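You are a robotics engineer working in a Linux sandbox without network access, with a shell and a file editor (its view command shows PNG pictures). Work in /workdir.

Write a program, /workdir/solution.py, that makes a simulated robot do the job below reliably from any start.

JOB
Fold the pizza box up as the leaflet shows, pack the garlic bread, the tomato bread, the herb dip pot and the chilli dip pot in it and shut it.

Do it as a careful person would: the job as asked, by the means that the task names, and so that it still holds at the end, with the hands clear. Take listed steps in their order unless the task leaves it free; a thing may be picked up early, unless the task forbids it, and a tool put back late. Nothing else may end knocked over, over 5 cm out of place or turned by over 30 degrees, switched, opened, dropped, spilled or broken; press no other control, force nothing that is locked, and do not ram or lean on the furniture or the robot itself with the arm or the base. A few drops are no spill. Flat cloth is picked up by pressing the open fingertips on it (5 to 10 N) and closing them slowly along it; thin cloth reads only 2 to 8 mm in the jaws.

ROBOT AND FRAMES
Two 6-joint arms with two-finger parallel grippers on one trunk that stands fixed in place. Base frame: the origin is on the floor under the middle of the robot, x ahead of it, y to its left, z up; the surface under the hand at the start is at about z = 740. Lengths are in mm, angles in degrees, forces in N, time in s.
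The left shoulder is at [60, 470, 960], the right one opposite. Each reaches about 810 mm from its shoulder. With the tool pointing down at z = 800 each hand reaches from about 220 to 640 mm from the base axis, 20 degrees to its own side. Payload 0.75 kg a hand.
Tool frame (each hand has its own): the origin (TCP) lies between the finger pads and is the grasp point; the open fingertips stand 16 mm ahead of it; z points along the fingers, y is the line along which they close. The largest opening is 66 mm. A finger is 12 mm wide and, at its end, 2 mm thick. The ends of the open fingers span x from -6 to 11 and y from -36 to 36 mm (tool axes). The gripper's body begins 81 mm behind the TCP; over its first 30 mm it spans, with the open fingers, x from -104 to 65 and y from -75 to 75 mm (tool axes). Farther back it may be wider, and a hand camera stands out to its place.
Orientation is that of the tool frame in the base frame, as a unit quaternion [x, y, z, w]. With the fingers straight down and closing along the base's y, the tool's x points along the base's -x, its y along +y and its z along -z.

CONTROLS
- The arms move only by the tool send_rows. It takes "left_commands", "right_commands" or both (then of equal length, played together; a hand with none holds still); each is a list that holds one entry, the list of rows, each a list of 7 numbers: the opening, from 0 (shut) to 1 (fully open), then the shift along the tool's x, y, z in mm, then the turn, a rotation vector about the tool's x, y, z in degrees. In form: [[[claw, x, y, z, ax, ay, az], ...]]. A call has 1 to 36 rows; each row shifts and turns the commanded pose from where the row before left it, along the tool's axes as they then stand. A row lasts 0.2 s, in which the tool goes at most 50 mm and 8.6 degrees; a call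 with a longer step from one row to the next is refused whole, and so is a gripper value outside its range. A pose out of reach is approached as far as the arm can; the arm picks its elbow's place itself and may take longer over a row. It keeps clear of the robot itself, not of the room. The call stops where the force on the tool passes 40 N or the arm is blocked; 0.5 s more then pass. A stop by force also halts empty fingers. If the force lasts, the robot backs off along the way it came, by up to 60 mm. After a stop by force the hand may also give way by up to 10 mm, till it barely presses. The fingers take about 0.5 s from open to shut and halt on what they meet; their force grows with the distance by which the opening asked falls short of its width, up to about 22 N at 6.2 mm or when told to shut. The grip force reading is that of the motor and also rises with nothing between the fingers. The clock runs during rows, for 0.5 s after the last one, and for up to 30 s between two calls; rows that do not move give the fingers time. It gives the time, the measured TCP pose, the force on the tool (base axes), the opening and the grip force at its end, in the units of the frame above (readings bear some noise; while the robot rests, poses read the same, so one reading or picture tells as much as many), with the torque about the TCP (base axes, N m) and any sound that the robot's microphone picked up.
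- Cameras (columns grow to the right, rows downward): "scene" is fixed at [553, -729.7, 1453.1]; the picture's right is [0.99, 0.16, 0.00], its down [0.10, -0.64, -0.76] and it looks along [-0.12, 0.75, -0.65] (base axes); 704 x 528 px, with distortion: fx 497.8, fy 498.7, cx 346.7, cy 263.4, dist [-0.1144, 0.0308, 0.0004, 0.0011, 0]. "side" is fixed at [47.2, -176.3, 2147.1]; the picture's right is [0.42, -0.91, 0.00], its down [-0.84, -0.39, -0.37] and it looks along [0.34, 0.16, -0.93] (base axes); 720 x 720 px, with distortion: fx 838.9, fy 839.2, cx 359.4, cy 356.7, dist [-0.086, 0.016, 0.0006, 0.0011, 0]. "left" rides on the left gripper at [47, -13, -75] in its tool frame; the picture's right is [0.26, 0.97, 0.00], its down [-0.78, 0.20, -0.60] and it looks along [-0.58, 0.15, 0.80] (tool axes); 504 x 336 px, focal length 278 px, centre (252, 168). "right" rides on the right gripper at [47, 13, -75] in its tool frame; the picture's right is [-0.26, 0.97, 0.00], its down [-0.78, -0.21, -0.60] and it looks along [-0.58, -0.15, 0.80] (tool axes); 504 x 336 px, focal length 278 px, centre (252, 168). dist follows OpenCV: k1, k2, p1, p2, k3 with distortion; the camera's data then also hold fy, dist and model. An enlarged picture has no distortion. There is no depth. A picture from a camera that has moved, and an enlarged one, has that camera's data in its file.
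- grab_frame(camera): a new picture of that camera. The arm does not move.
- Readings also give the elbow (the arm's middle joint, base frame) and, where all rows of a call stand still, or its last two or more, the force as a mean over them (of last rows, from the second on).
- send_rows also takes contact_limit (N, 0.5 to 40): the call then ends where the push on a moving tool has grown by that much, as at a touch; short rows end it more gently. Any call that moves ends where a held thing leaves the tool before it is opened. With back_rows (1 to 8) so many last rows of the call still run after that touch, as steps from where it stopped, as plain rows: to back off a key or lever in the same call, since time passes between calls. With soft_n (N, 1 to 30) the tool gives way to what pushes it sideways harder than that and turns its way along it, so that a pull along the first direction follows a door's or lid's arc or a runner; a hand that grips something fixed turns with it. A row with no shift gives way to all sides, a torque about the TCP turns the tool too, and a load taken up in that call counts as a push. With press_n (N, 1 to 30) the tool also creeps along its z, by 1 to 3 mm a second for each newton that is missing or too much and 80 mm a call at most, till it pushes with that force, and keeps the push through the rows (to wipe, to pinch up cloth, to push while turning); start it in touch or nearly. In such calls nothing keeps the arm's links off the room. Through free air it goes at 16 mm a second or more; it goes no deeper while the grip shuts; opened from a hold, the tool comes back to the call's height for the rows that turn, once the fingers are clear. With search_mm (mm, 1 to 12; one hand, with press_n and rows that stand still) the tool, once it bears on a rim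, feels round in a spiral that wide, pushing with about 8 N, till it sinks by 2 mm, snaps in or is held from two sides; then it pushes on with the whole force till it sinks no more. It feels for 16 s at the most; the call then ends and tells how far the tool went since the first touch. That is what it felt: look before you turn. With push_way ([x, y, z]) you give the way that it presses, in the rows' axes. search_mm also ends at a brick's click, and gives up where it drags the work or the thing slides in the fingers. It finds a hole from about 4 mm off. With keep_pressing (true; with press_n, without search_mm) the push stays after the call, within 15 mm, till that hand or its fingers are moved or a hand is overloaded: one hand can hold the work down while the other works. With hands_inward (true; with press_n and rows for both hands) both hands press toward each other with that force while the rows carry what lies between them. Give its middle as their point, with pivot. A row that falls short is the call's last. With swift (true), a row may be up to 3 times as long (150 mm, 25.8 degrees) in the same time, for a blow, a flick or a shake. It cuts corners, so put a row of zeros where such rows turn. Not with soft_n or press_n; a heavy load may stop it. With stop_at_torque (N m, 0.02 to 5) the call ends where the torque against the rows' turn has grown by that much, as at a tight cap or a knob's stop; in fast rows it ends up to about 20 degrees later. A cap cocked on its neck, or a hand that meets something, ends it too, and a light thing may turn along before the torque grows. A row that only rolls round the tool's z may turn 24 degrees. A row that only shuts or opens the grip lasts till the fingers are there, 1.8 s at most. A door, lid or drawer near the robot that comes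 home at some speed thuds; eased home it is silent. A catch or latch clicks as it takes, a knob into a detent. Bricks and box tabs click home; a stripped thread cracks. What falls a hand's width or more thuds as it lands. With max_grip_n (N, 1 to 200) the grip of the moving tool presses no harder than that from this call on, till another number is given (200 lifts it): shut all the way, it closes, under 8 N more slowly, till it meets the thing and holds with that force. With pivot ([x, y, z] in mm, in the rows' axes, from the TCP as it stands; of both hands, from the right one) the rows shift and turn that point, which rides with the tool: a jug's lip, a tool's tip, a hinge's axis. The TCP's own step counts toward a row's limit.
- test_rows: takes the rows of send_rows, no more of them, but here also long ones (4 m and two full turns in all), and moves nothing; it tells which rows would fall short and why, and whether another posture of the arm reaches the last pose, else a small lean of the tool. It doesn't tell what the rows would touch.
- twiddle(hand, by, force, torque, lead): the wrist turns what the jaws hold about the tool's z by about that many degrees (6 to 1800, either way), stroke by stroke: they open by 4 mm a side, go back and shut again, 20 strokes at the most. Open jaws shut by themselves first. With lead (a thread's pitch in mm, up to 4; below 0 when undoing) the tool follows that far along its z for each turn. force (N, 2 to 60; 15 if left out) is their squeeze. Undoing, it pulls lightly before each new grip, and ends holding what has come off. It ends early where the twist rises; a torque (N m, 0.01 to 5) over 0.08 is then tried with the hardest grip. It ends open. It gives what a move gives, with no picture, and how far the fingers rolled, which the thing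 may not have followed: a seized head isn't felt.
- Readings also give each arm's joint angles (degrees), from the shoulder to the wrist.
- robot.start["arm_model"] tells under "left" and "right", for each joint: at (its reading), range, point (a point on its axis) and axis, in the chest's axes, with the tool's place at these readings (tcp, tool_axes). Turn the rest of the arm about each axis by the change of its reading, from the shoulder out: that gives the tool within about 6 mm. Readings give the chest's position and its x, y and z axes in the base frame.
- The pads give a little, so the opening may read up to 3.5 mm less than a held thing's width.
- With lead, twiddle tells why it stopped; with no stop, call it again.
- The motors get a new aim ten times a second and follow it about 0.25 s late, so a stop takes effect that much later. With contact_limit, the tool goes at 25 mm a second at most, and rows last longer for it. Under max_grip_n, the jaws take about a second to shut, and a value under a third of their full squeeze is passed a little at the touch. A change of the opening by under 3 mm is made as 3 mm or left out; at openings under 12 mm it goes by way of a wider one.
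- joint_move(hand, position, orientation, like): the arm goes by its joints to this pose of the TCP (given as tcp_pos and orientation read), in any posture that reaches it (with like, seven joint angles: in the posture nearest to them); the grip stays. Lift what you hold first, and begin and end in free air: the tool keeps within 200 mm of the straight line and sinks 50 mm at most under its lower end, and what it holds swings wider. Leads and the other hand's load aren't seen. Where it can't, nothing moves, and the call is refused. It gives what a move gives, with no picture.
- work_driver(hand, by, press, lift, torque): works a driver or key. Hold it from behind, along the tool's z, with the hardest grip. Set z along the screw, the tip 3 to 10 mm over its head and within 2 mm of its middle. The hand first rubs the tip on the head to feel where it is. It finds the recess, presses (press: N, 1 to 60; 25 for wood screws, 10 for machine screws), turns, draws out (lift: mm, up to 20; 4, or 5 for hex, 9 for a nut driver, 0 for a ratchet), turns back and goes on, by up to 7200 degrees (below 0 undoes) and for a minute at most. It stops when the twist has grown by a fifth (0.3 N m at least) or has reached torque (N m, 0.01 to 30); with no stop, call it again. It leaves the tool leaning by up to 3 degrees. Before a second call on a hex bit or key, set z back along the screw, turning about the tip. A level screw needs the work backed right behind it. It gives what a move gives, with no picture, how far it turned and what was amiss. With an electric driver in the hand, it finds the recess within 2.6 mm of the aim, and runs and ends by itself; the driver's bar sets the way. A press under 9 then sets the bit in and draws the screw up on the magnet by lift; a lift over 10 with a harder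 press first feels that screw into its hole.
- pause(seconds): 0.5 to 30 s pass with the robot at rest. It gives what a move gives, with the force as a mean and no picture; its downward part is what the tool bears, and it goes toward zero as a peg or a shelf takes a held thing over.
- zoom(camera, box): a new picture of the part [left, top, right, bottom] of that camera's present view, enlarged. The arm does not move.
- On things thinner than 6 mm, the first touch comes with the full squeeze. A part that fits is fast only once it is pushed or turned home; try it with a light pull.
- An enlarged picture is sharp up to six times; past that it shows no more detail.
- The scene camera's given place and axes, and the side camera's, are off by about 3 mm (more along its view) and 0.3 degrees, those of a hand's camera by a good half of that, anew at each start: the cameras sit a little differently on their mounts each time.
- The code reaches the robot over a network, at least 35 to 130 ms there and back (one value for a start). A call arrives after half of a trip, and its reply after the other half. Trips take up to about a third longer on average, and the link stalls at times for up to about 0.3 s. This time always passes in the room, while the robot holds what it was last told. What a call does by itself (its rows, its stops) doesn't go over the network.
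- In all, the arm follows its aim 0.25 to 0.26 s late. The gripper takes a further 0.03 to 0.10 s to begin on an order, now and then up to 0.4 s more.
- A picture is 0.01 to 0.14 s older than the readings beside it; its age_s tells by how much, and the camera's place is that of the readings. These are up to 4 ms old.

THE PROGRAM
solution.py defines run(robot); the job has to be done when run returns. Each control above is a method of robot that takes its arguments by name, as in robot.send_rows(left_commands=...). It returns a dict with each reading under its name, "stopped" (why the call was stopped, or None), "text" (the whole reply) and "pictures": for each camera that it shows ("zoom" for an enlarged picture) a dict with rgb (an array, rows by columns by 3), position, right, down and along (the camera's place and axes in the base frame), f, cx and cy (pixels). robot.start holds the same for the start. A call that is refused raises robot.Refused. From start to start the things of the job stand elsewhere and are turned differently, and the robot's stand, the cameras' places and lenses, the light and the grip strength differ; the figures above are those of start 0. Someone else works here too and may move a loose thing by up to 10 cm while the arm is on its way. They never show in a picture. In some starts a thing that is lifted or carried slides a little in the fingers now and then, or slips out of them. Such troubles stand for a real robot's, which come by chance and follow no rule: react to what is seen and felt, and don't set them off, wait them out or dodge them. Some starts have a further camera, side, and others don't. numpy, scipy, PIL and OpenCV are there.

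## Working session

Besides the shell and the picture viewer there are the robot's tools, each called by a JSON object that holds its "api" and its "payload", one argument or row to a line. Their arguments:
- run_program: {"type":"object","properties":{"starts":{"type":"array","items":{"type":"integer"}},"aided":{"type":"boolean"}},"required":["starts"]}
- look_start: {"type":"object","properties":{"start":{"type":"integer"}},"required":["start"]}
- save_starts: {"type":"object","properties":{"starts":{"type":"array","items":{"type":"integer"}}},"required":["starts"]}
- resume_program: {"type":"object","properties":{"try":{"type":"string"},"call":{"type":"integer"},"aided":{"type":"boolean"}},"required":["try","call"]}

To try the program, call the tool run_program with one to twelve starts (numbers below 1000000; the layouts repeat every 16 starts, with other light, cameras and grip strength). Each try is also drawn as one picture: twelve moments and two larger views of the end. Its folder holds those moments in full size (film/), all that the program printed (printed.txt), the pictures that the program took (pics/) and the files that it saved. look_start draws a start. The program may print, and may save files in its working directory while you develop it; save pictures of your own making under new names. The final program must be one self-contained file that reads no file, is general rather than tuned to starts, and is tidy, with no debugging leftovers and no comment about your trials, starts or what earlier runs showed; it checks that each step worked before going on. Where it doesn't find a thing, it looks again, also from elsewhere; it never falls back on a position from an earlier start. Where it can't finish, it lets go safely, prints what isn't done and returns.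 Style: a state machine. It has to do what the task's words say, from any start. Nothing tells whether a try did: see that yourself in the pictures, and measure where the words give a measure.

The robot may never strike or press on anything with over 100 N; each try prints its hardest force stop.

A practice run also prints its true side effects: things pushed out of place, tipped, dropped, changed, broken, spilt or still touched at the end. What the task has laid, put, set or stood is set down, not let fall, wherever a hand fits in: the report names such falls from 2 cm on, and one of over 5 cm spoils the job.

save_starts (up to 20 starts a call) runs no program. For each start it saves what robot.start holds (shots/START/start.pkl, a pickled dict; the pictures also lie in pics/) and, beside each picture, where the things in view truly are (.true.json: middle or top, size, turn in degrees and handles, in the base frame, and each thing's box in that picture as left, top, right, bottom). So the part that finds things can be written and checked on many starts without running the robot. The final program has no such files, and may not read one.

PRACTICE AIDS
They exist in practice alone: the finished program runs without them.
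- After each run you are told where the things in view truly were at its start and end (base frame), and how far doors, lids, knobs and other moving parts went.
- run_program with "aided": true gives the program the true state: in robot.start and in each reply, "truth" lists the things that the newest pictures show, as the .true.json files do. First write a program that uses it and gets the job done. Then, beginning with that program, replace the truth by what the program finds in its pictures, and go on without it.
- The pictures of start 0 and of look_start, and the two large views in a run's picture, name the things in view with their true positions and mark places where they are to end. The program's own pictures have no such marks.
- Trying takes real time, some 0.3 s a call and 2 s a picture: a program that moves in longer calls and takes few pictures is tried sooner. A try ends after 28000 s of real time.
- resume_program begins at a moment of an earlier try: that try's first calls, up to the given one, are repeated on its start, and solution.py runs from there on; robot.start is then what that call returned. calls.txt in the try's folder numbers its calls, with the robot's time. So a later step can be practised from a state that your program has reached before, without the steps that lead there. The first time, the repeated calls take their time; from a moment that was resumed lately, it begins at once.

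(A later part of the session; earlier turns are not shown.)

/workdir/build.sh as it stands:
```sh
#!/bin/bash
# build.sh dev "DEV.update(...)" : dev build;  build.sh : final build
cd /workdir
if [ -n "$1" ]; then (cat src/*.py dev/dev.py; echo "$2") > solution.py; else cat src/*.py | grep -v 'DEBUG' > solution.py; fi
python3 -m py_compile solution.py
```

```bash
cd /workdir && for s in 285 5009; do echo "#### $s"; grep -E "look|thing|STOP|While|posture|lacks" runs/158_start$s/log.txt | awk '{ if ($1=="look") { split($4,a,"/"); if (a[1]<0.8 || NF>11) print } else print }' | cut -c1-170 | head -70; done
```

```text
#### 285
== find_things @46 t=90 real=30
  look 79 l 0.90/43 [426.2 134.3  -5.7] err [ 0.2 -0.7  0.3] 
  look 96 l 0.98/162 [425.7 133.3  -5.9] err [-0.3 -1.7  0.1] nW 0/0
  look 115 l 0.96/160 [425.7 132.9  -6. ] err [-0.3 -1.1  0. ] nW 2/3
  look 133 l 0.96/158 [426.4 132.2  -6.3] err [-0.6 -0.8 -0.3] nW 21/22
  look 137 l 0.87/41 [427.  133.5  -6. ] err [ 0.   0.5 -0. ] 
  look 148 l 0.97/205 [437.6 130.6  -8.2] err [-0.4 -0.4 -0.2] nW 59/56
  look 162 l 0.97/203 [416.  127.   -4.2] err [ 0.  -1.  -0.2] 
  look 167 l 0.96/47 [416.8 127.9  -3.9] err [ 0.8 -0.1  0.1] 
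  look 175 l 0.98/189 [416.7 127.1  -4.3] err [-0.3 -0.9 -0.3] nW 89/88 nFE -14/-16 nBE -16/-16
   posture left 7 10
  STOP 193 send_rows left hand out of reach, approached as far as the arm can: row 7 (row 7: the arm can't take that pose from this posture; short by 11.0 mm and 2.0 degr
  look 199 l 0.98/188 [414.2 127.4  -4. ] err [ 0.2 -1.6  0. ] fW 3/4
   posture left 7 10
  look 205 l 1.00/82 [414.6 126.6  -4. ] err [-0.4 -2.4  0. ] 
  STOP 218 send_rows left hand out of reach, approached as far as the arm can: row 7 (row 7: the arm can't take that pose from this posture; short by 12.0 mm and 2.0 degr
  look 224 l 0.97/181 [412.5 128.1  -3.4] err [-0.5 -0.9  0.6] fW 17/19
  look 237 l 0.97/225 [391.3 127.4  -1.2] err [ 0.3 -1.6 -0.2] fW 60/57
  look 242 l 0.97/56 [392.2 128.2  -1.2] err [ 1.2 -0.8 -0.2] 
  look 250 l 0.97/203 [389.3 128.2  -0.5] err [ 0.3 -1.8  0.5] fW 87/86 fFE -10 fBE -11/-11
  look 267 l 0.95/180 [389.6 127.9  -0.5] err [-0.4 -1.1  0.5] nW 82/81 nFE 88/90
  look 269 l 0.91/75 [390.1 127.4  -0.7] err [ 0.1 -1.6  0.3] 
  look 279 l 0.95/191 [389.4 128.2  -0.5] err [-0.6 -0.8  0.5] fW 80 fFE 87/90
  look 281 l 0.99/75 [390.4 127.2  -0.7] err [ 0.4 -1.8  0.3] 
  look 291 l 0.96/176 [389.2 128.1  -0.4] err [-0.8 -0.9  0.6] nW 82/80 nBE 93
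   posture left 7 14
  look 308 l 0.98/161 [391.2 128.   -0.7] err [ 0.2 -1.   0.3] fW 72 fBE 88
  look 322 l 0.98/194 [392.8 126.4  -0.9] err [-0.2 -1.6  0.1] nW 90/88
  look 324 l 1.00/52 [393.5 125.4  -1.1] err [ 0.5 -2.6 -0.1] 
  look 333 l 0.97/193 [388.  129.   -1.3] err [-0.  -1.  -0.3] fW 88
   posture left 8 0
  look 346 l 0.98/53 [381.  118.2  -1. ] err [-1.  -0.8  0. ] 
  look 361 l 0.97/140 [382.2 117.6  -0.9] err [ 0.2 -1.4  0.1] WT 10/15 IW 4/-1
  look 365 l 1.00/48 [381.5 118.6  -0.8] err [-0.5 -0.4  0.2] IW 4/-1
  look 371 l 0.97/187 [389.2 109.3  -1.1] err [ 0.2 -1.7 -0.1] IW 4/-1
   posture left 5 0
  look 376 l 0.97/38 [390.5 110.4  -1. ] err [ 1.5 -0.6  0. ] IW 4/-1
  look 388 l 0.90/121 [387.4 111.3  -0.2] err [ 0.4 -0.7 -0.2] FW 51 WT 13/18 IW 10/4
  look 390 l 0.94/32 [387.4 112.1  -0. ] err [ 0.4  0.1 -0. ] FW 51/51 WT 15/18 IW 6/4
   posture right 5 0
  look 417 l 0.94/168 [389.5 111.3  -0.5] err [-1.5  1.3  0.5] FW 88/89
  look 444 r 0.98/235 [388.9 108.4  -0.6] err [-1.1 -2.6  0.4] flap 23
  look 480 r 0.96/217 [382.6 139.1   0. ] err [-0.4 -2.9  0. ] tip 1/1 flap 34/32
   posture right 9 5
  look 482 r 0.97/87 [383.8 138.3  -0.3] err [ 0.8 -3.7 -0.3] 
  look 498 r 0.96/218 [382.2 138.8   0. ] err [-0.8 -3.2  0. ] fWg 0/0
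   posture right 9 5
  look 500 r 0.97/116 [385.2 138.8  -0.6] err [ 2.2 -3.2 -0.6] 
  look 515 r 0.96/218 [382.8 139.1  -0.1] err [-0.2 -2.9 -0.1] fWg 0/0
   posture right 9 5
  look 517 r 0.97/121 [384.4 138.9  -0.5] err [ 1.4 -3.1 -0.5] 
  look 531 r 0.96/215 [383.1 138.7  -0.5] err [-0.9 -2.3  0.5] fWg 9/11
   posture right 9 5
  look 533 r 0.97/109 [385.9 139.   -1.2] err [ 1.9 -2.  -0.2] 
  look 549 r 0.94/216 [383.7 139.1  -0.8] err [-0.3 -1.9  0.2] fWg 27/31
  look 553 l 0.95/56 [384.1 140.7  -1. ] err [ 0.1 -0.3  0. ] BW 15 lid -2
  look 561 l 0.95/150 [388.  200.3  -0.1] err [ 0.  -0.7 -0.1] 
   posture right 12 10
  look 565 r 0.91/127 [389.6 198.2  -0.4] err [ 1.6 -1.8 -0.4] tip 2/3
  look 573 r 0.90/208 [388.6 197.8  -0.5] err [ 0.6 -2.2  0.5] fWg 62/61
  look 575 r 1.00/42 [388.3 199.7  -0.5] err [ 0.3 -0.3  0.5] 
  look 583 r 0.90/214 [388.5 197.5  -0.5] err [ 0.5 -2.5  0.5] fWg 96/95
   posture right 8 0
  look 600 r 0.90/215 [388.4 197.9  -0.4] err [ 0.4 -2.1  0.6] nWg 0/0
   posture right 8 0
  look 619 r 0.90/214 [388.2 197.6  -0.4] err [ 0.2 -2.4  0.6] nWg 0/0
   posture right 8 0
  look 636 r 0.89/206 [388.  197.9  -0.4] err [-0.  -2.1  0.6] nWg 1/0
   posture right 8 0
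  look 653 r 0.90/210 [388.1 197.8  -0.4] err [ 0.1 -2.2  0.6] nWg 3/2
#### 5009
  look 46 l 0.97/179 [366.6  97.1  -7.1] err [ 0.6 -1.9 -0.1] 
== find_things @46 t=87 real=29
  look 62 l 1.00/42 [366.1  97.8  -7.1] err [ 0.1 -1.2 -0.1] 
  look 66 r 1.00/47 [365.6  97.4  -7. ] err [-0.4 -1.6 -0. ] 
  look 74 l 0.98/208 [400.9 127.5  -0.2] err [ 0.9 -2.5 -0.2] 
  look 79 l 0.94/48 [400.5 127.5   0. ] err [ 0.5 -1.5  0. ] 
  look 95 l 0.98/165 [400.5 126.6  -0.2] err [ 0.5 -2.4 -0.2] nW 7/8
  look 97 l 0.96/47 [400.1 126.5  -0. ] err [ 1.1 -2.5 -0. ] 
  look 114 l 0.97/161 [400.4 126.3  -0.3] err [ 1.4 -1.7 -0.3] nW 31/30
  look 118 l 0.95/60 [400.3 125.2  -0.4] err [ 1.3 -2.8 -0.4] 
  look 128 l 0.98/200 [405.5 127.7  -1.6] err [ 1.5 -2.3 -0.6] nW 63/63
  look 133 l 0.96/48 [405.  128.   -1.1] err [ 1.  -2.  -0.1] 
  look 141 l 0.99/193 [405.6 127.8  -1.6] err [ 1.6 -2.2 -0.6] nW 90/89 nFE -23/-24 nBE -23/-24
   posture left 11 10
  look 143 l 1.00/85 [405.5 125.8  -1.6] err [ 1.5 -4.2 -0.6] 
  STOP 154 send_rows left hand out of reach, approached as far as the arm can: row 7 (row 7: the arm can't take that pose from this posture; short by 4.0 mm and 5.0 degre
  look 160 l 0.98/194 [402.6 127.6  -0.9] err [ 0.6 -2.4  0.1] fW 13/13
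   posture left 12 10
  look 166 l 1.00/82 [402.4 127.   -0.8] err [ 1.4 -3.   0.2] 
  STOP 175 send_rows left hand out of reach, approached as far as the arm can: row 7 (row 7: the arm can't take that pose from this posture; short by 4.0 mm and 4.0 degre
  look 181 l 0.97/182 [399.1 126.9   0.3] err [ 1.1 -2.1  0.3] fW 23/23
  look 185 l 0.93/54 [398.6 127.2   0.2] err [ 0.6 -1.8  0.2] 
  look 196 l 0.97/223 [380.8 126.6   2.3] err [ 0.8 -2.4  0.3] fW 57
  look 201 l 0.91/53 [381.8 127.    2.2] err [ 1.8 -2.   0.2] 
  look 209 l 0.97/212 [380.7 127.    2.4] err [ 1.7 -2.  -0.6] fW 87/86 fFE -10 fBE -11/-10
  look 213 l 0.99/70 [380.  127.4   2.5] err [ 0.  -2.6 -0.5] 
  look 219 l 0.97/249 [403.  123.9   0.9] err [ 1.  -2.1 -0.1] 
  look 224 l 0.97/39 [403.  123.9   1.1] err [ 1.  -2.1  0.1] 
  look 235 l 0.97/193 [402.8 124.2   0.9] err [ 0.8 -1.8 -0.1] nW 84/84 nFE 93/89
  look 237 l 0.92/65 [403.7 122.9   0.9] err [ 1.7 -3.1 -0.1] 
  look 248 l 0.98/206 [404.6 124.2   0.7] err [ 0.6 -1.8 -0.3] fW 80 fFE 88/91
  look 250 l 1.00/72 [404.5 122.8   0.6] err [ 0.5 -3.2 -0.4] 
  look 262 l 0.97/176 [404.2 124.1   0.7] err [ 0.2 -1.9 -0.3] nW 80/78 nBE 88
  look 266 l 0.94/66 [404.7 124.2   0.8] err [ 0.7 -2.8 -0.2] 
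  look 272 l 0.99/206 [377.4 193.1   0.5] err [ 1.4 -1.9 -0.5] 
  look 277 l 0.98/104 [377.7 193.7   0.4] err [ 1.7 -1.3 -0.6] 
  look 287 l 0.99/160 [377.5 193.6   0.5] err [ 1.5 -1.4 -0.5] fW 74 fBE 91
   posture left 9 0
  look 291 l 0.95/37 [376.2 193.1   0.5] err [ 0.2 -2.9 -0.5] 
  look 301 l 0.98/192 [379.9 193.2   0.5] err [ 0.9 -1.8 -0.5] nW 90/89
  look 303 l 0.98/52 [380.5 192.7   0.4] err [ 1.5 -2.3 -0.6] 
  look 312 l 0.98/195 [374.  194.5   0.6] err [ 1.  -2.5 -0.4] fW 87
   posture right 9 3
  look 317 l 0.97/33 [374.2 196.1   0.5] err [ 1.2 -1.9 -0.5] 
  look 332 l 0.97/156 [374.1 196.3   0.6] err [ 1.1 -1.7 -0.4] WT 6 IW 0/-1
  look 334 l 0.97/32 [373.7 195.3   0.6] err [ 0.7 -2.7 -0.4] 
  look 350 l 0.97/146 [374.  195.6   0.6] err [ 1.  -1.4 -0.4] WT 11/4 IW 11/16
  look 354 l 1.00/50 [373.2 195.1   0.7] err [ 0.2 -1.9 -0.3] WT 11/4 IW 11/16
  look 360 l 0.98/185 [392.1 105.   -0.7] err [ 1.1 -2.   0.3] WT 11/4 IW 11/16
  look 365 l 1.00/37 [393.1 106.6  -0.7] err [ 1.1 -1.4  0.3] WT 10/4 IW 11/16
  look 377 l 0.88/113 [391.5 106.   -0.6] err [ 0.5 -1.   0.4] FW 50 WT 14/6 IW 8/16
  look 379 l 0.96/27 [391.2 106.4  -0.6] err [ 0.2 -0.6  0.4] FW 50/51 WT 13/6 IW 8/16
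   posture right 5 0
  look 406 l 0.95/143 [394.9 104.6  -1. ] err [-0.1 -0.4 -0. ] FW 89/89
  look 409 l 0.92/116 [395.2 103.2  -1. ] err [ 0.2 -1.8 -0. ] 
  look 417 r 1.00/46 [394.2 103.1  -1. ] err [ 0.2 -1.9  0. ] 
  look 432 r 0.97/236 [394.3 102.4  -1. ] err [ 0.3 -3.6 -0. ] flap 22
  look 434 r 1.00/44 [393.6 103.1  -1. ] err [-0.4 -2.9  0. ] 
  look 453 r 0.95/220 [392.6 101.3  -1. ] err [ 0.6 -2.7  0. ] tip 1/1 flap 33/31
  look 457 l 0.95/58 [392.7 102.7  -1.1] err [ 0.7 -1.3 -0.1] BW 15 lid -2
  look 465 l 0.96/131 [421.4 111.4  -0.1] err [ 0.4 -1.6 -0.1] 
   posture right 11 0
  look 469 r 1.00/61 [421.1 107.7  -0.1] err [ 0.1 -4.3 -0.1] tip 8/3
  look 485 r 0.97/227 [421.1 108.3   0.1] err [ 0.1 -3.7  0.1] fWg 4/5
   posture right 11 0
  look 487 r 0.98/63 [422.5 109.2  -0.2] err [ 1.5 -2.8 -0.2] 
  look 503 r 0.95/225 [421.7 108.5  -0.5] err [-0.3 -3.5 -0.5] fWg 27/29
  look 505 r 0.99/115 [423.5 109.6  -0.8] err [ 1.5 -2.4 -0.8] 
  look 514 r 0.97/229 [421.8 108.6  -0.5] err [-0.2 -2.4 -0.5] fWg 62/60
  look 516 r 1.00/41 [422.5 108.9  -0.5] err [ 0.5 -2.1 -0.5] 
```

```bash
cd /workdir && for s in 285 5009; do echo "#### $s"; grep -E "^==" runs/158_start$s/log.txt | awk '{print $2}' | sort | uniq -c | tr '\n' ' '; echo; grep -E "thing |While|nWg|fWg|  w " runs/158_start$s/log.txt | cut -c1-130; done; sed -n '/def pry/,/def bend/p' src/g_fold.py
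```

```text
#### 285
      1 check       1 find_things       1 firm_up       5 fold_ears      15 fold_wings       2 lift_lid_off       2 lock_front       5 pack       3 raise_front       2 raise_lid      13 raise_walls       2 shut       1 survey       1 swing_lid 
   w 59.7 50.8 50.8
   w 56.8 49.9 49.9
   w 56.3 45.8 45.8
   w 2.0
   w 58.6 51.0
   w 56.0 49.0
   w 1.7
   w 3.5
   w 3.8
   w 60.6 53.4 53.4
   w 59.2 45.8 45.8
   w 58.9 46.1 46.1
  look 498 r 0.96/218 [382.2 138.8   0. ] err [-0.8 -3.2  0. ] fWg 0/0
   w 58.3 46.1 46.1
  look 515 r 0.96/218 [382.8 139.1  -0.1] err [-0.2 -2.9 -0.1] fWg 0/0
   w 56.5 46.4 46.4
  look 531 r 0.96/215 [383.1 138.7  -0.5] err [-0.9 -2.3  0.5] fWg 9/11
   w 60.3 47.8 47.8
  look 549 r 0.94/216 [383.7 139.1  -0.8] err [-0.3 -1.9  0.2] fWg 27/31
   w 2.0
  look 573 r 0.90/208 [388.6 197.8  -0.5] err [ 0.6 -2.2  0.5] fWg 62/61
  look 583 r 0.90/214 [388.5 197.5  -0.5] err [ 0.5 -2.5  0.5] fWg 96/95
   w 59.7 46.7 46.7
  look 600 r 0.90/215 [388.4 197.9  -0.4] err [ 0.4 -2.1  0.6] nWg 0/0
   w 57.7 45.8 45.8
  look 619 r 0.90/214 [388.2 197.6  -0.4] err [ 0.2 -2.4  0.6] nWg 0/0
   w 60.0 46.7 46.7
  look 636 r 0.89/206 [388.  197.9  -0.4] err [-0.  -2.1  0.6] nWg 1/0
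   w 58.9 46.4 46.4
  look 653 r 0.90/210 [388.1 197.8  -0.4] err [ 0.1 -2.2  0.6] nWg 3/2
   w 60.0 46.4 46.4
  look 671 r 0.90/211 [387.8 198.   -0.4] err [-0.2 -2.   0.6] nWg 25/26
   w 2.0
  look 686 r 0.71/179 [388.3 197.5  -0.2] err [ 0.3 -2.5 -0.2] tip 7/2 nWg 62/60
  look 696 r 0.75/221 [388.  197.7  -0.2] err [ 0.  -2.3 -0.2] tip 7/2 nWg 101/100
   w 1.7
  look 742 r 0.99/288 [369.9 109.    1.8] err [-1.1 -2.  -0.2] BW 19/20 lid 1/-1 nWg 96/94
  thing 745 garl 398,369,16 s0.88 ([399.0, 368.0, 750.0], -75.0, 0)
  thing 747 garl 398,369,14 s0.89 ([399.0, 368.0, 750.0], -75.0, 0)
  thing 750 garl 397,368,15 s0.69 ([399.0, 368.0, 750.0], -75.0, 0)
   w 42.3
   w 39.4
  thing 765 garl 403,141,91 s0.77 ([402.0, 141.0, 753.0], 2.0, 0)
  thing 767 toma 520,386,153 s0.93 ([520.0, 385.0, 750.0], -117.0, 0)
  thing 769 toma 519,386,154 s0.91 ([520.0, 385.0, 750.0], -117.0, 0)
  thing 772 toma 519,386,153 s0.73 ([520.0, 385.0, 750.0], -117.0, 0)
   w 40.9
   w 38.9
  thing 787 toma 334,128,92 s0.71 ([333.0, 132.0, 753.0], -178.0, 0)
  thing 790 herb 442,-292,0 s0.90 ([445.0, -292.0, 751.0], -77.0, 0)
  thing 792 herb 444,-289,0 s0.87 ([445.0, -292.0, 751.0], -77.0, 0)
  thing 797 herb 444,-289,0 s0.84 ([445.0, -292.0, 751.0], -77.0, 0)
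   w 49.3
   w 49.3
  thing 814 herb 413,61,0 s0.92 ([410.0, 60.0, 754.0], -76.0, 0)
  thing 816 chil 636,-288,0 s0.91 ([638.0, -287.0, 751.0], -108.0, 0)
  thing 818 chil 635,-288,0 s0.89 ([638.0, -287.0, 751.0], -108.0, 0)
  thing 823 chil 636,-288,0 s0.79 ([638.0, -287.0, 751.0], -108.0, 0)
   w 51.9
   w 51.6
  thing 840 chil 339,63,0 s0.70 ([337.0, 59.0, 754.0], -47.0, 0)
  snap 863 wall up [420. 127.   0.] tip 0 FW 90 WT 86 IW 95 BW 90 lid 17 fWg 95
  snap 881 let go [425. 126.   0.] tip 0 FW 89 WT 84 IW 95 BW 88 lid 93 fWg 94 flap 86
#### 5009
      1 check       1 find_things       1 firm_up       5 fold_ears      10 fold_wings       2 lift_lid_off       2 lock_front       5 pack       4 raise_front       2 raise_lid      12 raise_walls       2 shut       1 survey       1 swing_lid 
   w 60.8 51.2 51.2
   w 59.2 50.4 50.4
   w 2.0
   w 56.4 47.6
   w 53.6 46.0
   w 2.0
   w 3.6
   w 4.0
   w 58.8 48.8 48.8
   w 51.2 47.2 47.2
   w 59.6 44.8 44.8
   w 59.6 46.0 46.0
  look 485 r 0.97/227 [421.1 108.3   0.1] err [ 0.1 -3.7  0.1] fWg 4/5
   w 56.8 44.8 44.8
  look 503 r 0.95/225 [421.7 108.5  -0.5] err [-0.3 -3.5 -0.5] fWg 27/29
   w 2.0
  look 514 r 0.97/229 [421.8 108.6  -0.5] err [-0.2 -2.4 -0.5] fWg 62/60
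  look 524 r 0.96/234 [421.8 108.1  -0.5] err [-0.2 -2.9 -0.5] fWg 96/95
   w 58.4 46.0 46.0
  look 542 r 0.96/240 [421.8 108.   -0.5] err [-0.2 -3.  -0.5] nWg 3/2
   w 58.0 45.6 45.6
  look 560 r 0.96/238 [421.5 108.5  -0.3] err [ 0.5 -2.5 -0.3] nWg 16/18
   w 2.0
  look 573 r 0.95/229 [421.2 109.    0.1] err [ 0.2 -3.   0.1] nWg 62/60
  look 583 r 0.97/274 [421.2 108.7   0.1] err [ 0.2 -3.3  0.1] nWg 104/103
   w 2.0
  look 621 r 0.97/285 [420.5 111.6   0.4] err [ 0.5 -1.4  0.4] BW 17/18 lid 0/-2 nWg 89/88
  thing 624 garl 302,476,0 s0.90 ([299.0, 477.0, 750.0], -86.0, 0)
  thing 626 garl 300,476,2 s0.91 ([299.0, 477.0, 750.0], -86.0, 0)
  thing 629 garl 299,476,4 s0.75 ([299.0, 477.0, 750.0], -86.0, 0)
   w 42.4
   w 40.8
  thing 646 garl 455,130,90 s0.82 ([453.0, 134.0, 753.0], -179.0, 0)
  thing 648 toma 552,503,24 s0.93 ([551.0, 505.0, 750.0], -66.0, 0)
  thing 650 toma 552,504,24 s0.89 ([551.0, 505.0, 750.0], -66.0, 0)
  thing 653 toma 551,502,24 s0.74 ([551.0, 505.0, 750.0], -66.0, 0)
   w 41.6
   w 40.0
  thing 668 toma 386,133,89 s0.68 ([384.0, 140.0, 753.0], 1.0, 0)
  thing 671 herb 446,-316,0 s0.89 ([448.0, -315.0, 751.0], -81.0, 0)
  thing 685 herb 446,-315,0 s0.87 ([448.0, -315.0, 751.0], -81.0, 0)
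  thing 690 herb 446,-315,0 s0.84 ([448.0, -315.0, 751.0], -81.0, 0)
   w 48.8
   w 48.8
  thing 707 herb 409,28,0 s0.83 ([407.0, 27.0, 754.0], -141.0, 0)
  thing 709 chil 648,-185,0 s0.92 ([648.0, -183.0, 751.0], -80.0, 0)
  thing 711 chil 646,-185,0 s0.83 ([648.0, -183.0, 751.0], -80.0, 0)
  thing 716 chil 648,-184,0 s0.82 ([648.0, -183.0, 751.0], -80.0, 0)
   w 49.2
   w 49.2
  thing 733 chil 340,30,0 s0.78 ([338.0, 27.0, 754.0], -19.0, 0)
  snap 756 wall up [422. 123.   0.] tip 0 FW 90 WT 83 IW 98 BW 90 lid 18 fWg 95
  snap 774 let go [425. 121.   1.] tip 0 FW 90 WT 80 IW 99 BW 88 lid 94 fWg 94 flap 86
    def pry(self, arm, name, hold=None):
        """Lifts a flat panel a little: one finger presses behind its crease, the other levers its edge up."""
        (crease, length), out = CREASES[name], PANELS[name][1]

        def lever(R, roll, width):
            T = turn(cross(out, Z), roll)
            return At(crease + (length - 61.5) * out + 1.5 * Z + corner_lift(R) + T @ out * width / 2, T @ R)

        def way(R):
            last = lever(R, 12, OPEN)
            pressing = [lever(R, *stage)._replace(push=-21 * Z) for stage in ((-2.6, OPEN), (22, 58), (44, 40))]
            return pressing + [last._replace(p=last.p + 60 * Z)]

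        R = self.prepare(on_box(arm, across(out), way), hold)
        dip, rolls = PRYING_WAYS[self.tries[name] % len(PRYING_WAYS) if self.box[name] < 4 else 0]
        self.tries[name] += 1
        start, level = lever(R, -4, OPEN), -4
        self.go(arm, At(start.p + 7 * Z, start.R))
        arm.settle()
        self.unsure[name] = (20, 10)
        with suppress(Stopped):
            self.go(arm, At(start.p + 1.5 * Z, step=4), At(push=-21 * Z))
            while level < 0 and arm.read("wrist_torque") @ self.box.B @ cross(out, Z) > -0.3:
                level += 0.6
                self.go(arm, lever(R, level, OPEN))
            self.go(arm, lever(R, level - dip, OPEN)._replace(push=-21 * Z - 4.5 * out))
            arm.grip(0, max_grip_n=17)
            DEBUG_W(arm)
            behind = np.clip(arm.width() - length, 0, 26)
            widths = [behind * cos(roll) + math.sqrt(length**2 - (behind * sin(roll))**2) for roll in rolls]
            arm.gap = min(widths[-1] - 3, widths[0] - 8)
            self.go(arm, *(lever(R, roll, width)._replace(push=-21 * Z - 4.5 * out * (roll < 20))
                           for roll, width in zip(rolls, widths)), At(push=-14 * Z, rows=5))
            DEBUG_W(arm)
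        DEBUG_W(arm, True)
        # The pressing fingertip digs into the card, and comes out of it as the hand rolls back.
        rolled = np.linalg.norm(rotvec(arm.aimed()[1] @ (self.box.B @ R).T))
        self.go(arm, At(gap=min(arm.width() + 8, OPEN), push=-4 * Z, rows=4),
                *(lever(R, roll, OPEN)._replace(gap=OPEN, push=NO_PUSH, rows=3) for roll in (30, 12) if roll < rolled), max_grip_n=200)
        arm.leave(OPEN)

    def bend(self, arm, name, past, seconds, rest, hold=None, deepest=26):
```

View /workdir/runs/158_start285/film.png

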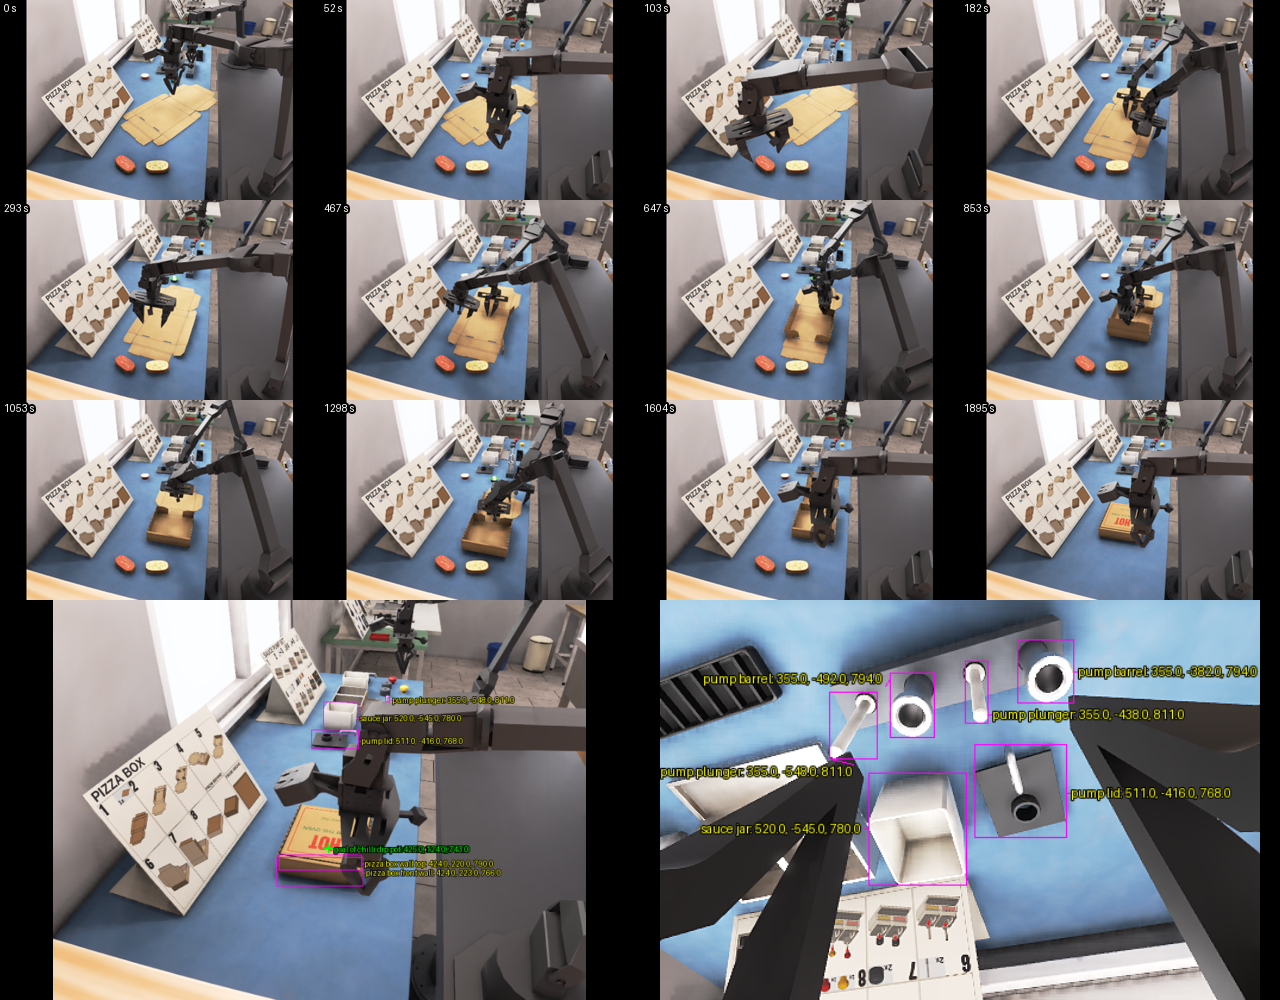

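```bash
cd /workdir && ./build.sh && grep -cE "DEBUG|open\(|pickle|truth" solution.py; diff solution.py backup/solution_156.py; cp solution.py backup/solution_159.py; cp -r src backup/src_159
```

```text
0
714,717c714
<         blank = view.mask(box.polygons())
<         through = cv2.erode(np.maximum(view.table, view.card * blank), np.ones((3, 3)))
<         # Nothing stands on the blank, however pale it looks in a glare.
<         self.free[..., 0] |= view.from_above(blank, self.CORNER, self.SHAPE[:2], self.CELL, TABLE) > 0.9
---
>         through = cv2.erode(np.maximum(view.table, view.card * view.mask(box.polygons())), np.ones((3, 3)))
```

{"api": "run_program", "payload": {
  "starts": [294,295,296,297,298,299,300,301,302,303,304,305]
}}

```text
start 294: the program ran to its end; ended at 1615 s after 749 calls; force stops 0; side effects: none; picture: runs/159_start294/film.png
truly, at the start (base frame, mm): pizza box middle [474.0, 84.0, 741.0], turned 155.0 degrees; garlic bread middle [414.0, 384.0, 750.0], turned -88.0 degrees; pizza box inside top [474.0, 83.0, 743.0], turned 155.0 degrees; tomato bread middle [621.0, 368.0, 750.0], turned -78.0 degrees; herb dip pot middle [651.0, -157.0, 751.0], turned -111.0 degrees; chilli dip pot middle [659.0, -254.0, 751.0], turned -135.0 degrees; drip tray middle [410.0, -735.0, 749.0], turned -88.0 degrees; pump plunger middle [455.0, -548.0, 811.0], turned -90.0 degrees; pizza box right front ear middle [420.0, 244.0, 741.0], turned to -0.0 degrees (shut 90.0, open 0.0); pump barrel middle [455.0, -492.0, 794.0], turned -90.0 degrees; pizza box front wall middle [525.0, 194.0, 741.0], turned to -0.0 degrees (shut 90.0, open 0.0); pizza box wall top middle [536.0, 219.0, 741.0], turned to -0.0 degrees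 (shut 90.0, open 0.0); pizza box inner wall middle [547.0, 244.0, 741.0], turned to 0.0 degrees (shut 90.0, open 0.0); pizza box right side middle [369.0, 133.0, 741.0], turned to 0.0 degrees (shut 90.0, open 0.0); pump plunger middle [455.0, -438.0, 811.0], turned -90.0 degrees; pizza box left front ear middle [630.0, 147.0, 741.0], turned to -0.0 degrees (shut 90.0, open 0.0)
truly, at the end (base frame, mm): pizza box middle [415.0, 219.0, 741.0], turned -179.0 degrees; garlic bread middle [450.0, 243.0, 753.0], turned -178.0 degrees; pizza box inside top [415.0, 217.0, 743.0], turned -179.0 degrees; tomato bread middle [378.0, 246.0, 753.0], turned 2.0 degrees; herb dip pot middle [448.0, 161.0, 754.0], turned -49.0 degrees; chilli dip pot middle [382.0, 161.0, 754.0], turned -74.0 degrees; pump barrel middle [455.0, -492.0, 794.0], turned -90.0 degrees; pump barrel middle [455.0, -382.0, 794.0], turned -90.0 degrees; pump plunger middle [455.0, -438.0, 811.0], turned -90.0 degrees; pizza box wall top middle [413.0, 312.0, 790.0], turned to 88.5 degrees (shut 90.0, open 0.0); pump plunger middle [455.0, -548.0, 811.0], turned -90.0 degrees; pizza box right front ear middle [350.0, 311.0, 766.0], turned to 89.6 degrees (shut 90.0, open 0.0); pizza box front wall middle [413.0, 316.0, 766.0], turned to 89.4 degrees (shut 90.0, open 0.0); pizza box lid flap middle [413.0, 304.0, 769.0], turned to 86.7 degrees (shut 90.0, open 0.0); pizza box inner wall middle [413.0, 308.0, 766.0], turned to 90.6 degrees (shut 90.0, open 0.0); pizza box left front ear middle [475.0, 314.0, 766.0], turned to 89.6 degrees (shut 90.0, open 0.0)
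truly, parts that move: pizza box right front ear turns from 90 (shut) to 0 (open) degrees: -0 at the start, -40.8 to 152.3 on the way, 89.6 at the end; pizza box front wall turns from 90 (shut) to 0 (open) degrees: -0 at the start, -0.2 to 90.5 on the way, 89.4 at the end; pizza box wall top turns from 90 (shut) to 0 (open) degrees: -0 at the start, -0.1 to 97 on the way, 88.5 at the end; pizza box inner wall turns from 90 (shut) to 0 (open) degrees: 0 at the start, -2.7 to 107.3 on the way, 90.6 at the end; pizza box right side turns from 90 (shut) to 0 (open) degrees: 0 at the start, 0 to 149.8 on the way, 89.4 at the end; pizza box left front ear turns from 90 (shut) to 0 (open) degrees: -0 at the start, -23.1 to 151.9 on the way, 89.6 at the end; pizza box lid flap turns from 90 (shut) to 0 (open) degrees: 0 at the start, -26.3 to 125 on the way, 86.7 at the end; pizza box lid turns from 90 (shut) to 0 (open) degrees: 0 at the start, -11.3 to 93.6 on the way, 93 at the end
The box is folded, packed and shut.

start 295: the program ran to its end; ended at 1642 s after 761 calls; force stops 0; side effects: none; picture: runs/159_start295/film.png
truly, at the start (base frame, mm): pizza box middle [488.0, 145.0, 741.0], turned 171.0 degrees; garlic bread middle [342.0, 406.0, 750.0], turned -54.0 degrees; pizza box inside top [488.0, 144.0, 743.0], turned 171.0 degrees; tomato bread middle [632.0, 476.0, 750.0], turned -93.0 degrees; herb dip pot middle [453.0, -300.0, 751.0], turned -60.0 degrees; chilli dip pot middle [591.0, -276.0, 751.0], turned -118.0 degrees; pizza box right lid wing middle [345.0, -74.0, 741.0], turned to 0.0 degrees (shut 90.0, open 0.0); pizza box lid middle [450.0, -88.0, 741.0], turned to 0.0 degrees (shut 90.0, open 0.0); pizza box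 right back ear middle [355.0, 45.0, 741.0], turned to 0.0 degrees (shut 90.0, open 0.0); pizza box right side middle [374.0, 164.0, 741.0], turned to 0.0 degrees (shut 90.0, open 0.0); pizza box right front ear middle [394.0, 285.0, 741.0], turned to -0.0 degrees (shut 90.0, open 0.0); pizza box lid flap middle [433.0, -197.0, 741.0], turned to 0.0 degrees (shut 90.0, open 0.0); pizza box back wall middle [469.0, 26.0, 741.0], turned to -0.0 degrees (shut 90.0, open 0.0); pizza box front wall middle [508.0, 265.0, 741.0], turned to -0.0 degrees (shut 90.0, open 0.0); pizza box wall top middle [512.0, 292.0, 741.0], turned to -0.0 degrees (shut 90.0, open 0.0); pizza box left lid wing middle [554.0, -108.0, 741.0], turned to 0.0 degrees (shut 90.0, open 0.0)
truly, at the end (base frame, mm): pizza box middle [421.0, 127.0, 741.0], turned -179.0 degrees; garlic bread middle [456.0, 156.0, 753.0], turned -177.0 degrees; pizza box inside top [421.0, 125.0, 743.0], turned -179.0 degrees; tomato bread middle [386.0, 159.0, 753.0], turned 2.0 degrees; herb dip pot middle [453.0, 78.0, 754.0], turned -118.0 degrees; chilli dip pot middle [384.0, 74.0, 754.0], turned -28.0 degrees; pump barrel middle [355.0, -492.0, 794.0], turned -90.0 degrees; pump plunger middle [355.0, -438.0, 811.0], turned -90.0 degrees; pump barrel middle [355.0, -382.0, 794.0], turned -90.0 degrees; pump plunger middle [355.0, -548.0, 811.0], turned -90.0 degrees; pizza box wall top middle [419.0, 220.0, 790.0], turned to 89.0 degrees (shut 90.0, open 0.0); sauce jar middle [520.0, -545.0, 780.0], turned -93.0 degrees; pizza box right front ear middle [356.0, 219.0, 766.0], turned to 89.6 degrees (shut 90.0, open 0.0); pump lid middle [511.0, -416.0, 768.0], turned -86.0 degrees; pizza box front wall middle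 [419.0, 224.0, 766.0], turned to 89.4 degrees (shut 90.0, open 0.0); pizza box lid flap middle [419.0, 212.0, 771.0], turned to 87.3 degrees (shut 90.0, open 0.0)
truly, parts that move: pizza box right lid wing turns from 90 (shut) to 0 (open) degrees: 0 at the start, 0 to 169.5 on the way, 87.8 at the end; pizza box lid turns from 90 (shut) to 0 (open) degrees: 0 at the start, -14 to 92.9 on the way, 92.3 at the end; pizza box right back ear turns from 90 (shut) to 0 (open) degrees: 0 at the start, -38.7 to 153.1 on the way, 89.5 at the end; pizza box right side turns from 90 (shut) to 0 (open) degrees: 0 at the start, 0 to 149.3 on the way, 89.4 at the end; pizza box right front ear turns from 90 (shut) to 0 (open) degrees: -0 at the start, -38.8 to 151.8 on the way, 89.6 at the end; pizza box lid flap turns from 90 (shut) to 0 (open) degrees: 0 at the start, -25.3 to 126.9 on the way, 87.3 at the end; pizza box back wall turns from 90 (shut) to 0 (open) degrees: -0 at the start, -1.4 to 90.6 on the way, 87.3 at the end; pizza box front wall turns from 90 (shut) to 0 (open) degrees: -0 at the start, -0.2 to 90.5 on the way, 89.4 at the end
The box is folded, packed and shut.

start 296: the program ran to its end; ended at 1743 s after 803 calls; force stops 2, the hardest at 40 N; side effects: none; picture: runs/159_start296/film.png
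truly, at the start (base frame, mm): pizza box middle [446.0, 170.0, 741.0], turned -176.0 degrees; garlic bread middle [613.0, 402.0, 750.0], turned -90.0 degrees; pizza box inside top [446.0, 169.0, 743.0], turned -176.0 degrees; tomato bread middle [649.0, 506.0, 750.0], turned -90.0 degrees; herb dip pot middle [519.0, -301.0, 751.0], turned -71.0 degrees; chilli dip pot middle [684.0, -240.0, 751.0], turned -134.0 degrees; pizza box right lid wing middle [358.0, -76.0, 741.0], turned to 0.0 degrees (shut 90.0, open 0.0); pizza box inner wall middle [432.0, 345.0, 741.0], turned to 0.0 degrees (shut 90.0, open 0.0); pizza box wall top middle [434.0, 318.0, 741.0], turned to -0.0 degrees (shut 90.0, open 0.0); pizza box front wall middle [437.0, 291.0, 741.0], turned to -0.0 degrees (shut 90.0, open 0.0); pizza box right front ear middle [321.0, 284.0, 741.0], turned to -0.0 degrees (shut 90.0, open 0.0); pizza box right back ear middle [340.0, 42.0, 741.0], turned to 0.0 degrees (shut 90.0, open 0.0); pizza box lid middle [464.0, -65.0, 741.0], turned to 0.0 degrees (shut 90.0, open 0.0); pizza box lid flap middle [472.0, -176.0, 741.0], turned to 0.0 degrees (shut 90.0, open 0.0); pizza box back wall middle [455.0, 50.0, 741.0], turned to -0.0 degrees (shut 90.0, open 0.0); pizza box left front ear middle [552.0, 301.0, 741.0], turned to -0.0 degrees (shut 90.0, open 0.0)
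truly, at the end (base frame, mm): pizza box middle [416.0, 208.0, 741.0], turned 180.0 degrees; garlic bread middle [449.0, 233.0, 753.0], turned 2.0 degrees; pizza box inside top [416.0, 206.0, 743.0], turned 180.0 degrees; tomato bread middle [376.0, 232.0, 753.0], turned 2.0 degrees; herb dip pot middle [448.0, 153.0, 754.0], turned -132.0 degrees; chilli dip pot middle [382.0, 154.0, 754.0], turned -76.0 degrees; pump barrel middle [455.0, -492.0, 794.0], turned -90.0 degrees; pump plunger middle [455.0, -438.0, 811.0], turned -90.0 degrees; pump barrel middle [455.0, -382.0, 794.0], turned -90.0 degrees; pump plunger middle [455.0, -548.0, 811.0], turned -90.0 degrees; pizza box wall top middle [416.0, 301.0, 789.0], turned to 90.7 degrees (shut 90.0, open 0.0); pizza box right front ear middle [354.0, 301.0, 766.0], turned to 89.6 degrees (shut 90.0, open 0.0); pizza box front wall middle [416.0, 304.0, 766.0], turned to 89.4 degrees (shut 90.0, open 0.0); pizza box lid flap middle [416.0, 293.0, 770.0], turned to 87.0 degrees (shut 90.0, open 0.0); pizza box inner wall middle [416.0, 297.0, 766.0], turned to 88.4 degrees (shut 90.0, open 0.0); pizza box left front ear middle [479.0, 301.0, 766.0], turned to 89.6 degrees (shut 90.0, open 0.0)
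truly, parts that move: pizza box right lid wing turns from 90 (shut) to 0 (open) degrees: 0 at the start, 0 to 171.9 on the way, 94.5 at the end; pizza box inner wall turns from 90 (shut) to 0 (open) degrees: 0 at the start, -3.3 to 106.5 on the way, 88.4 at the end; pizza box wall top turns from 90 (shut) to 0 (open) degrees: -0 at the start, -0 to 97.4 on the way, 90.7 at the end; pizza box front wall turns from 90 (shut) to 0 (open) degrees: -0 at the start, -0.2 to 90.5 on the way, 89.4 at the end; pizza box right front ear turns from 90 (shut) to 0 (open) degrees: -0 at the start, -41.9 to 151.6 on the way, 89.6 at the end; pizza box right back ear turns from 90 (shut) to 0 (open) degrees: 0 at the start, -41.8 to 152.2 on the way, 89.4 at the end; pizza box lid turns from 90 (shut) to 0 (open) degrees: 0 at the start, -11.6 to 93 on the way, 92.6 at the end; pizza box lid flap turns from 90 (shut) to 0 (open) degrees: 0 at the start, -25 to 125.5 on the way, 87 at the end
While raising the front wall: stopped in row 5 (left hand): the force on the tool passed its limit at 40 N (the readings are from after the stop); the commanded pose is now the measured one
While raising the front wall: stopped in row 1 (right hand): the force on the tool passed its limit at 40 N (the readings are from after the stop); the commanded pose is now the measured one
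The box is folded, packed and shut.

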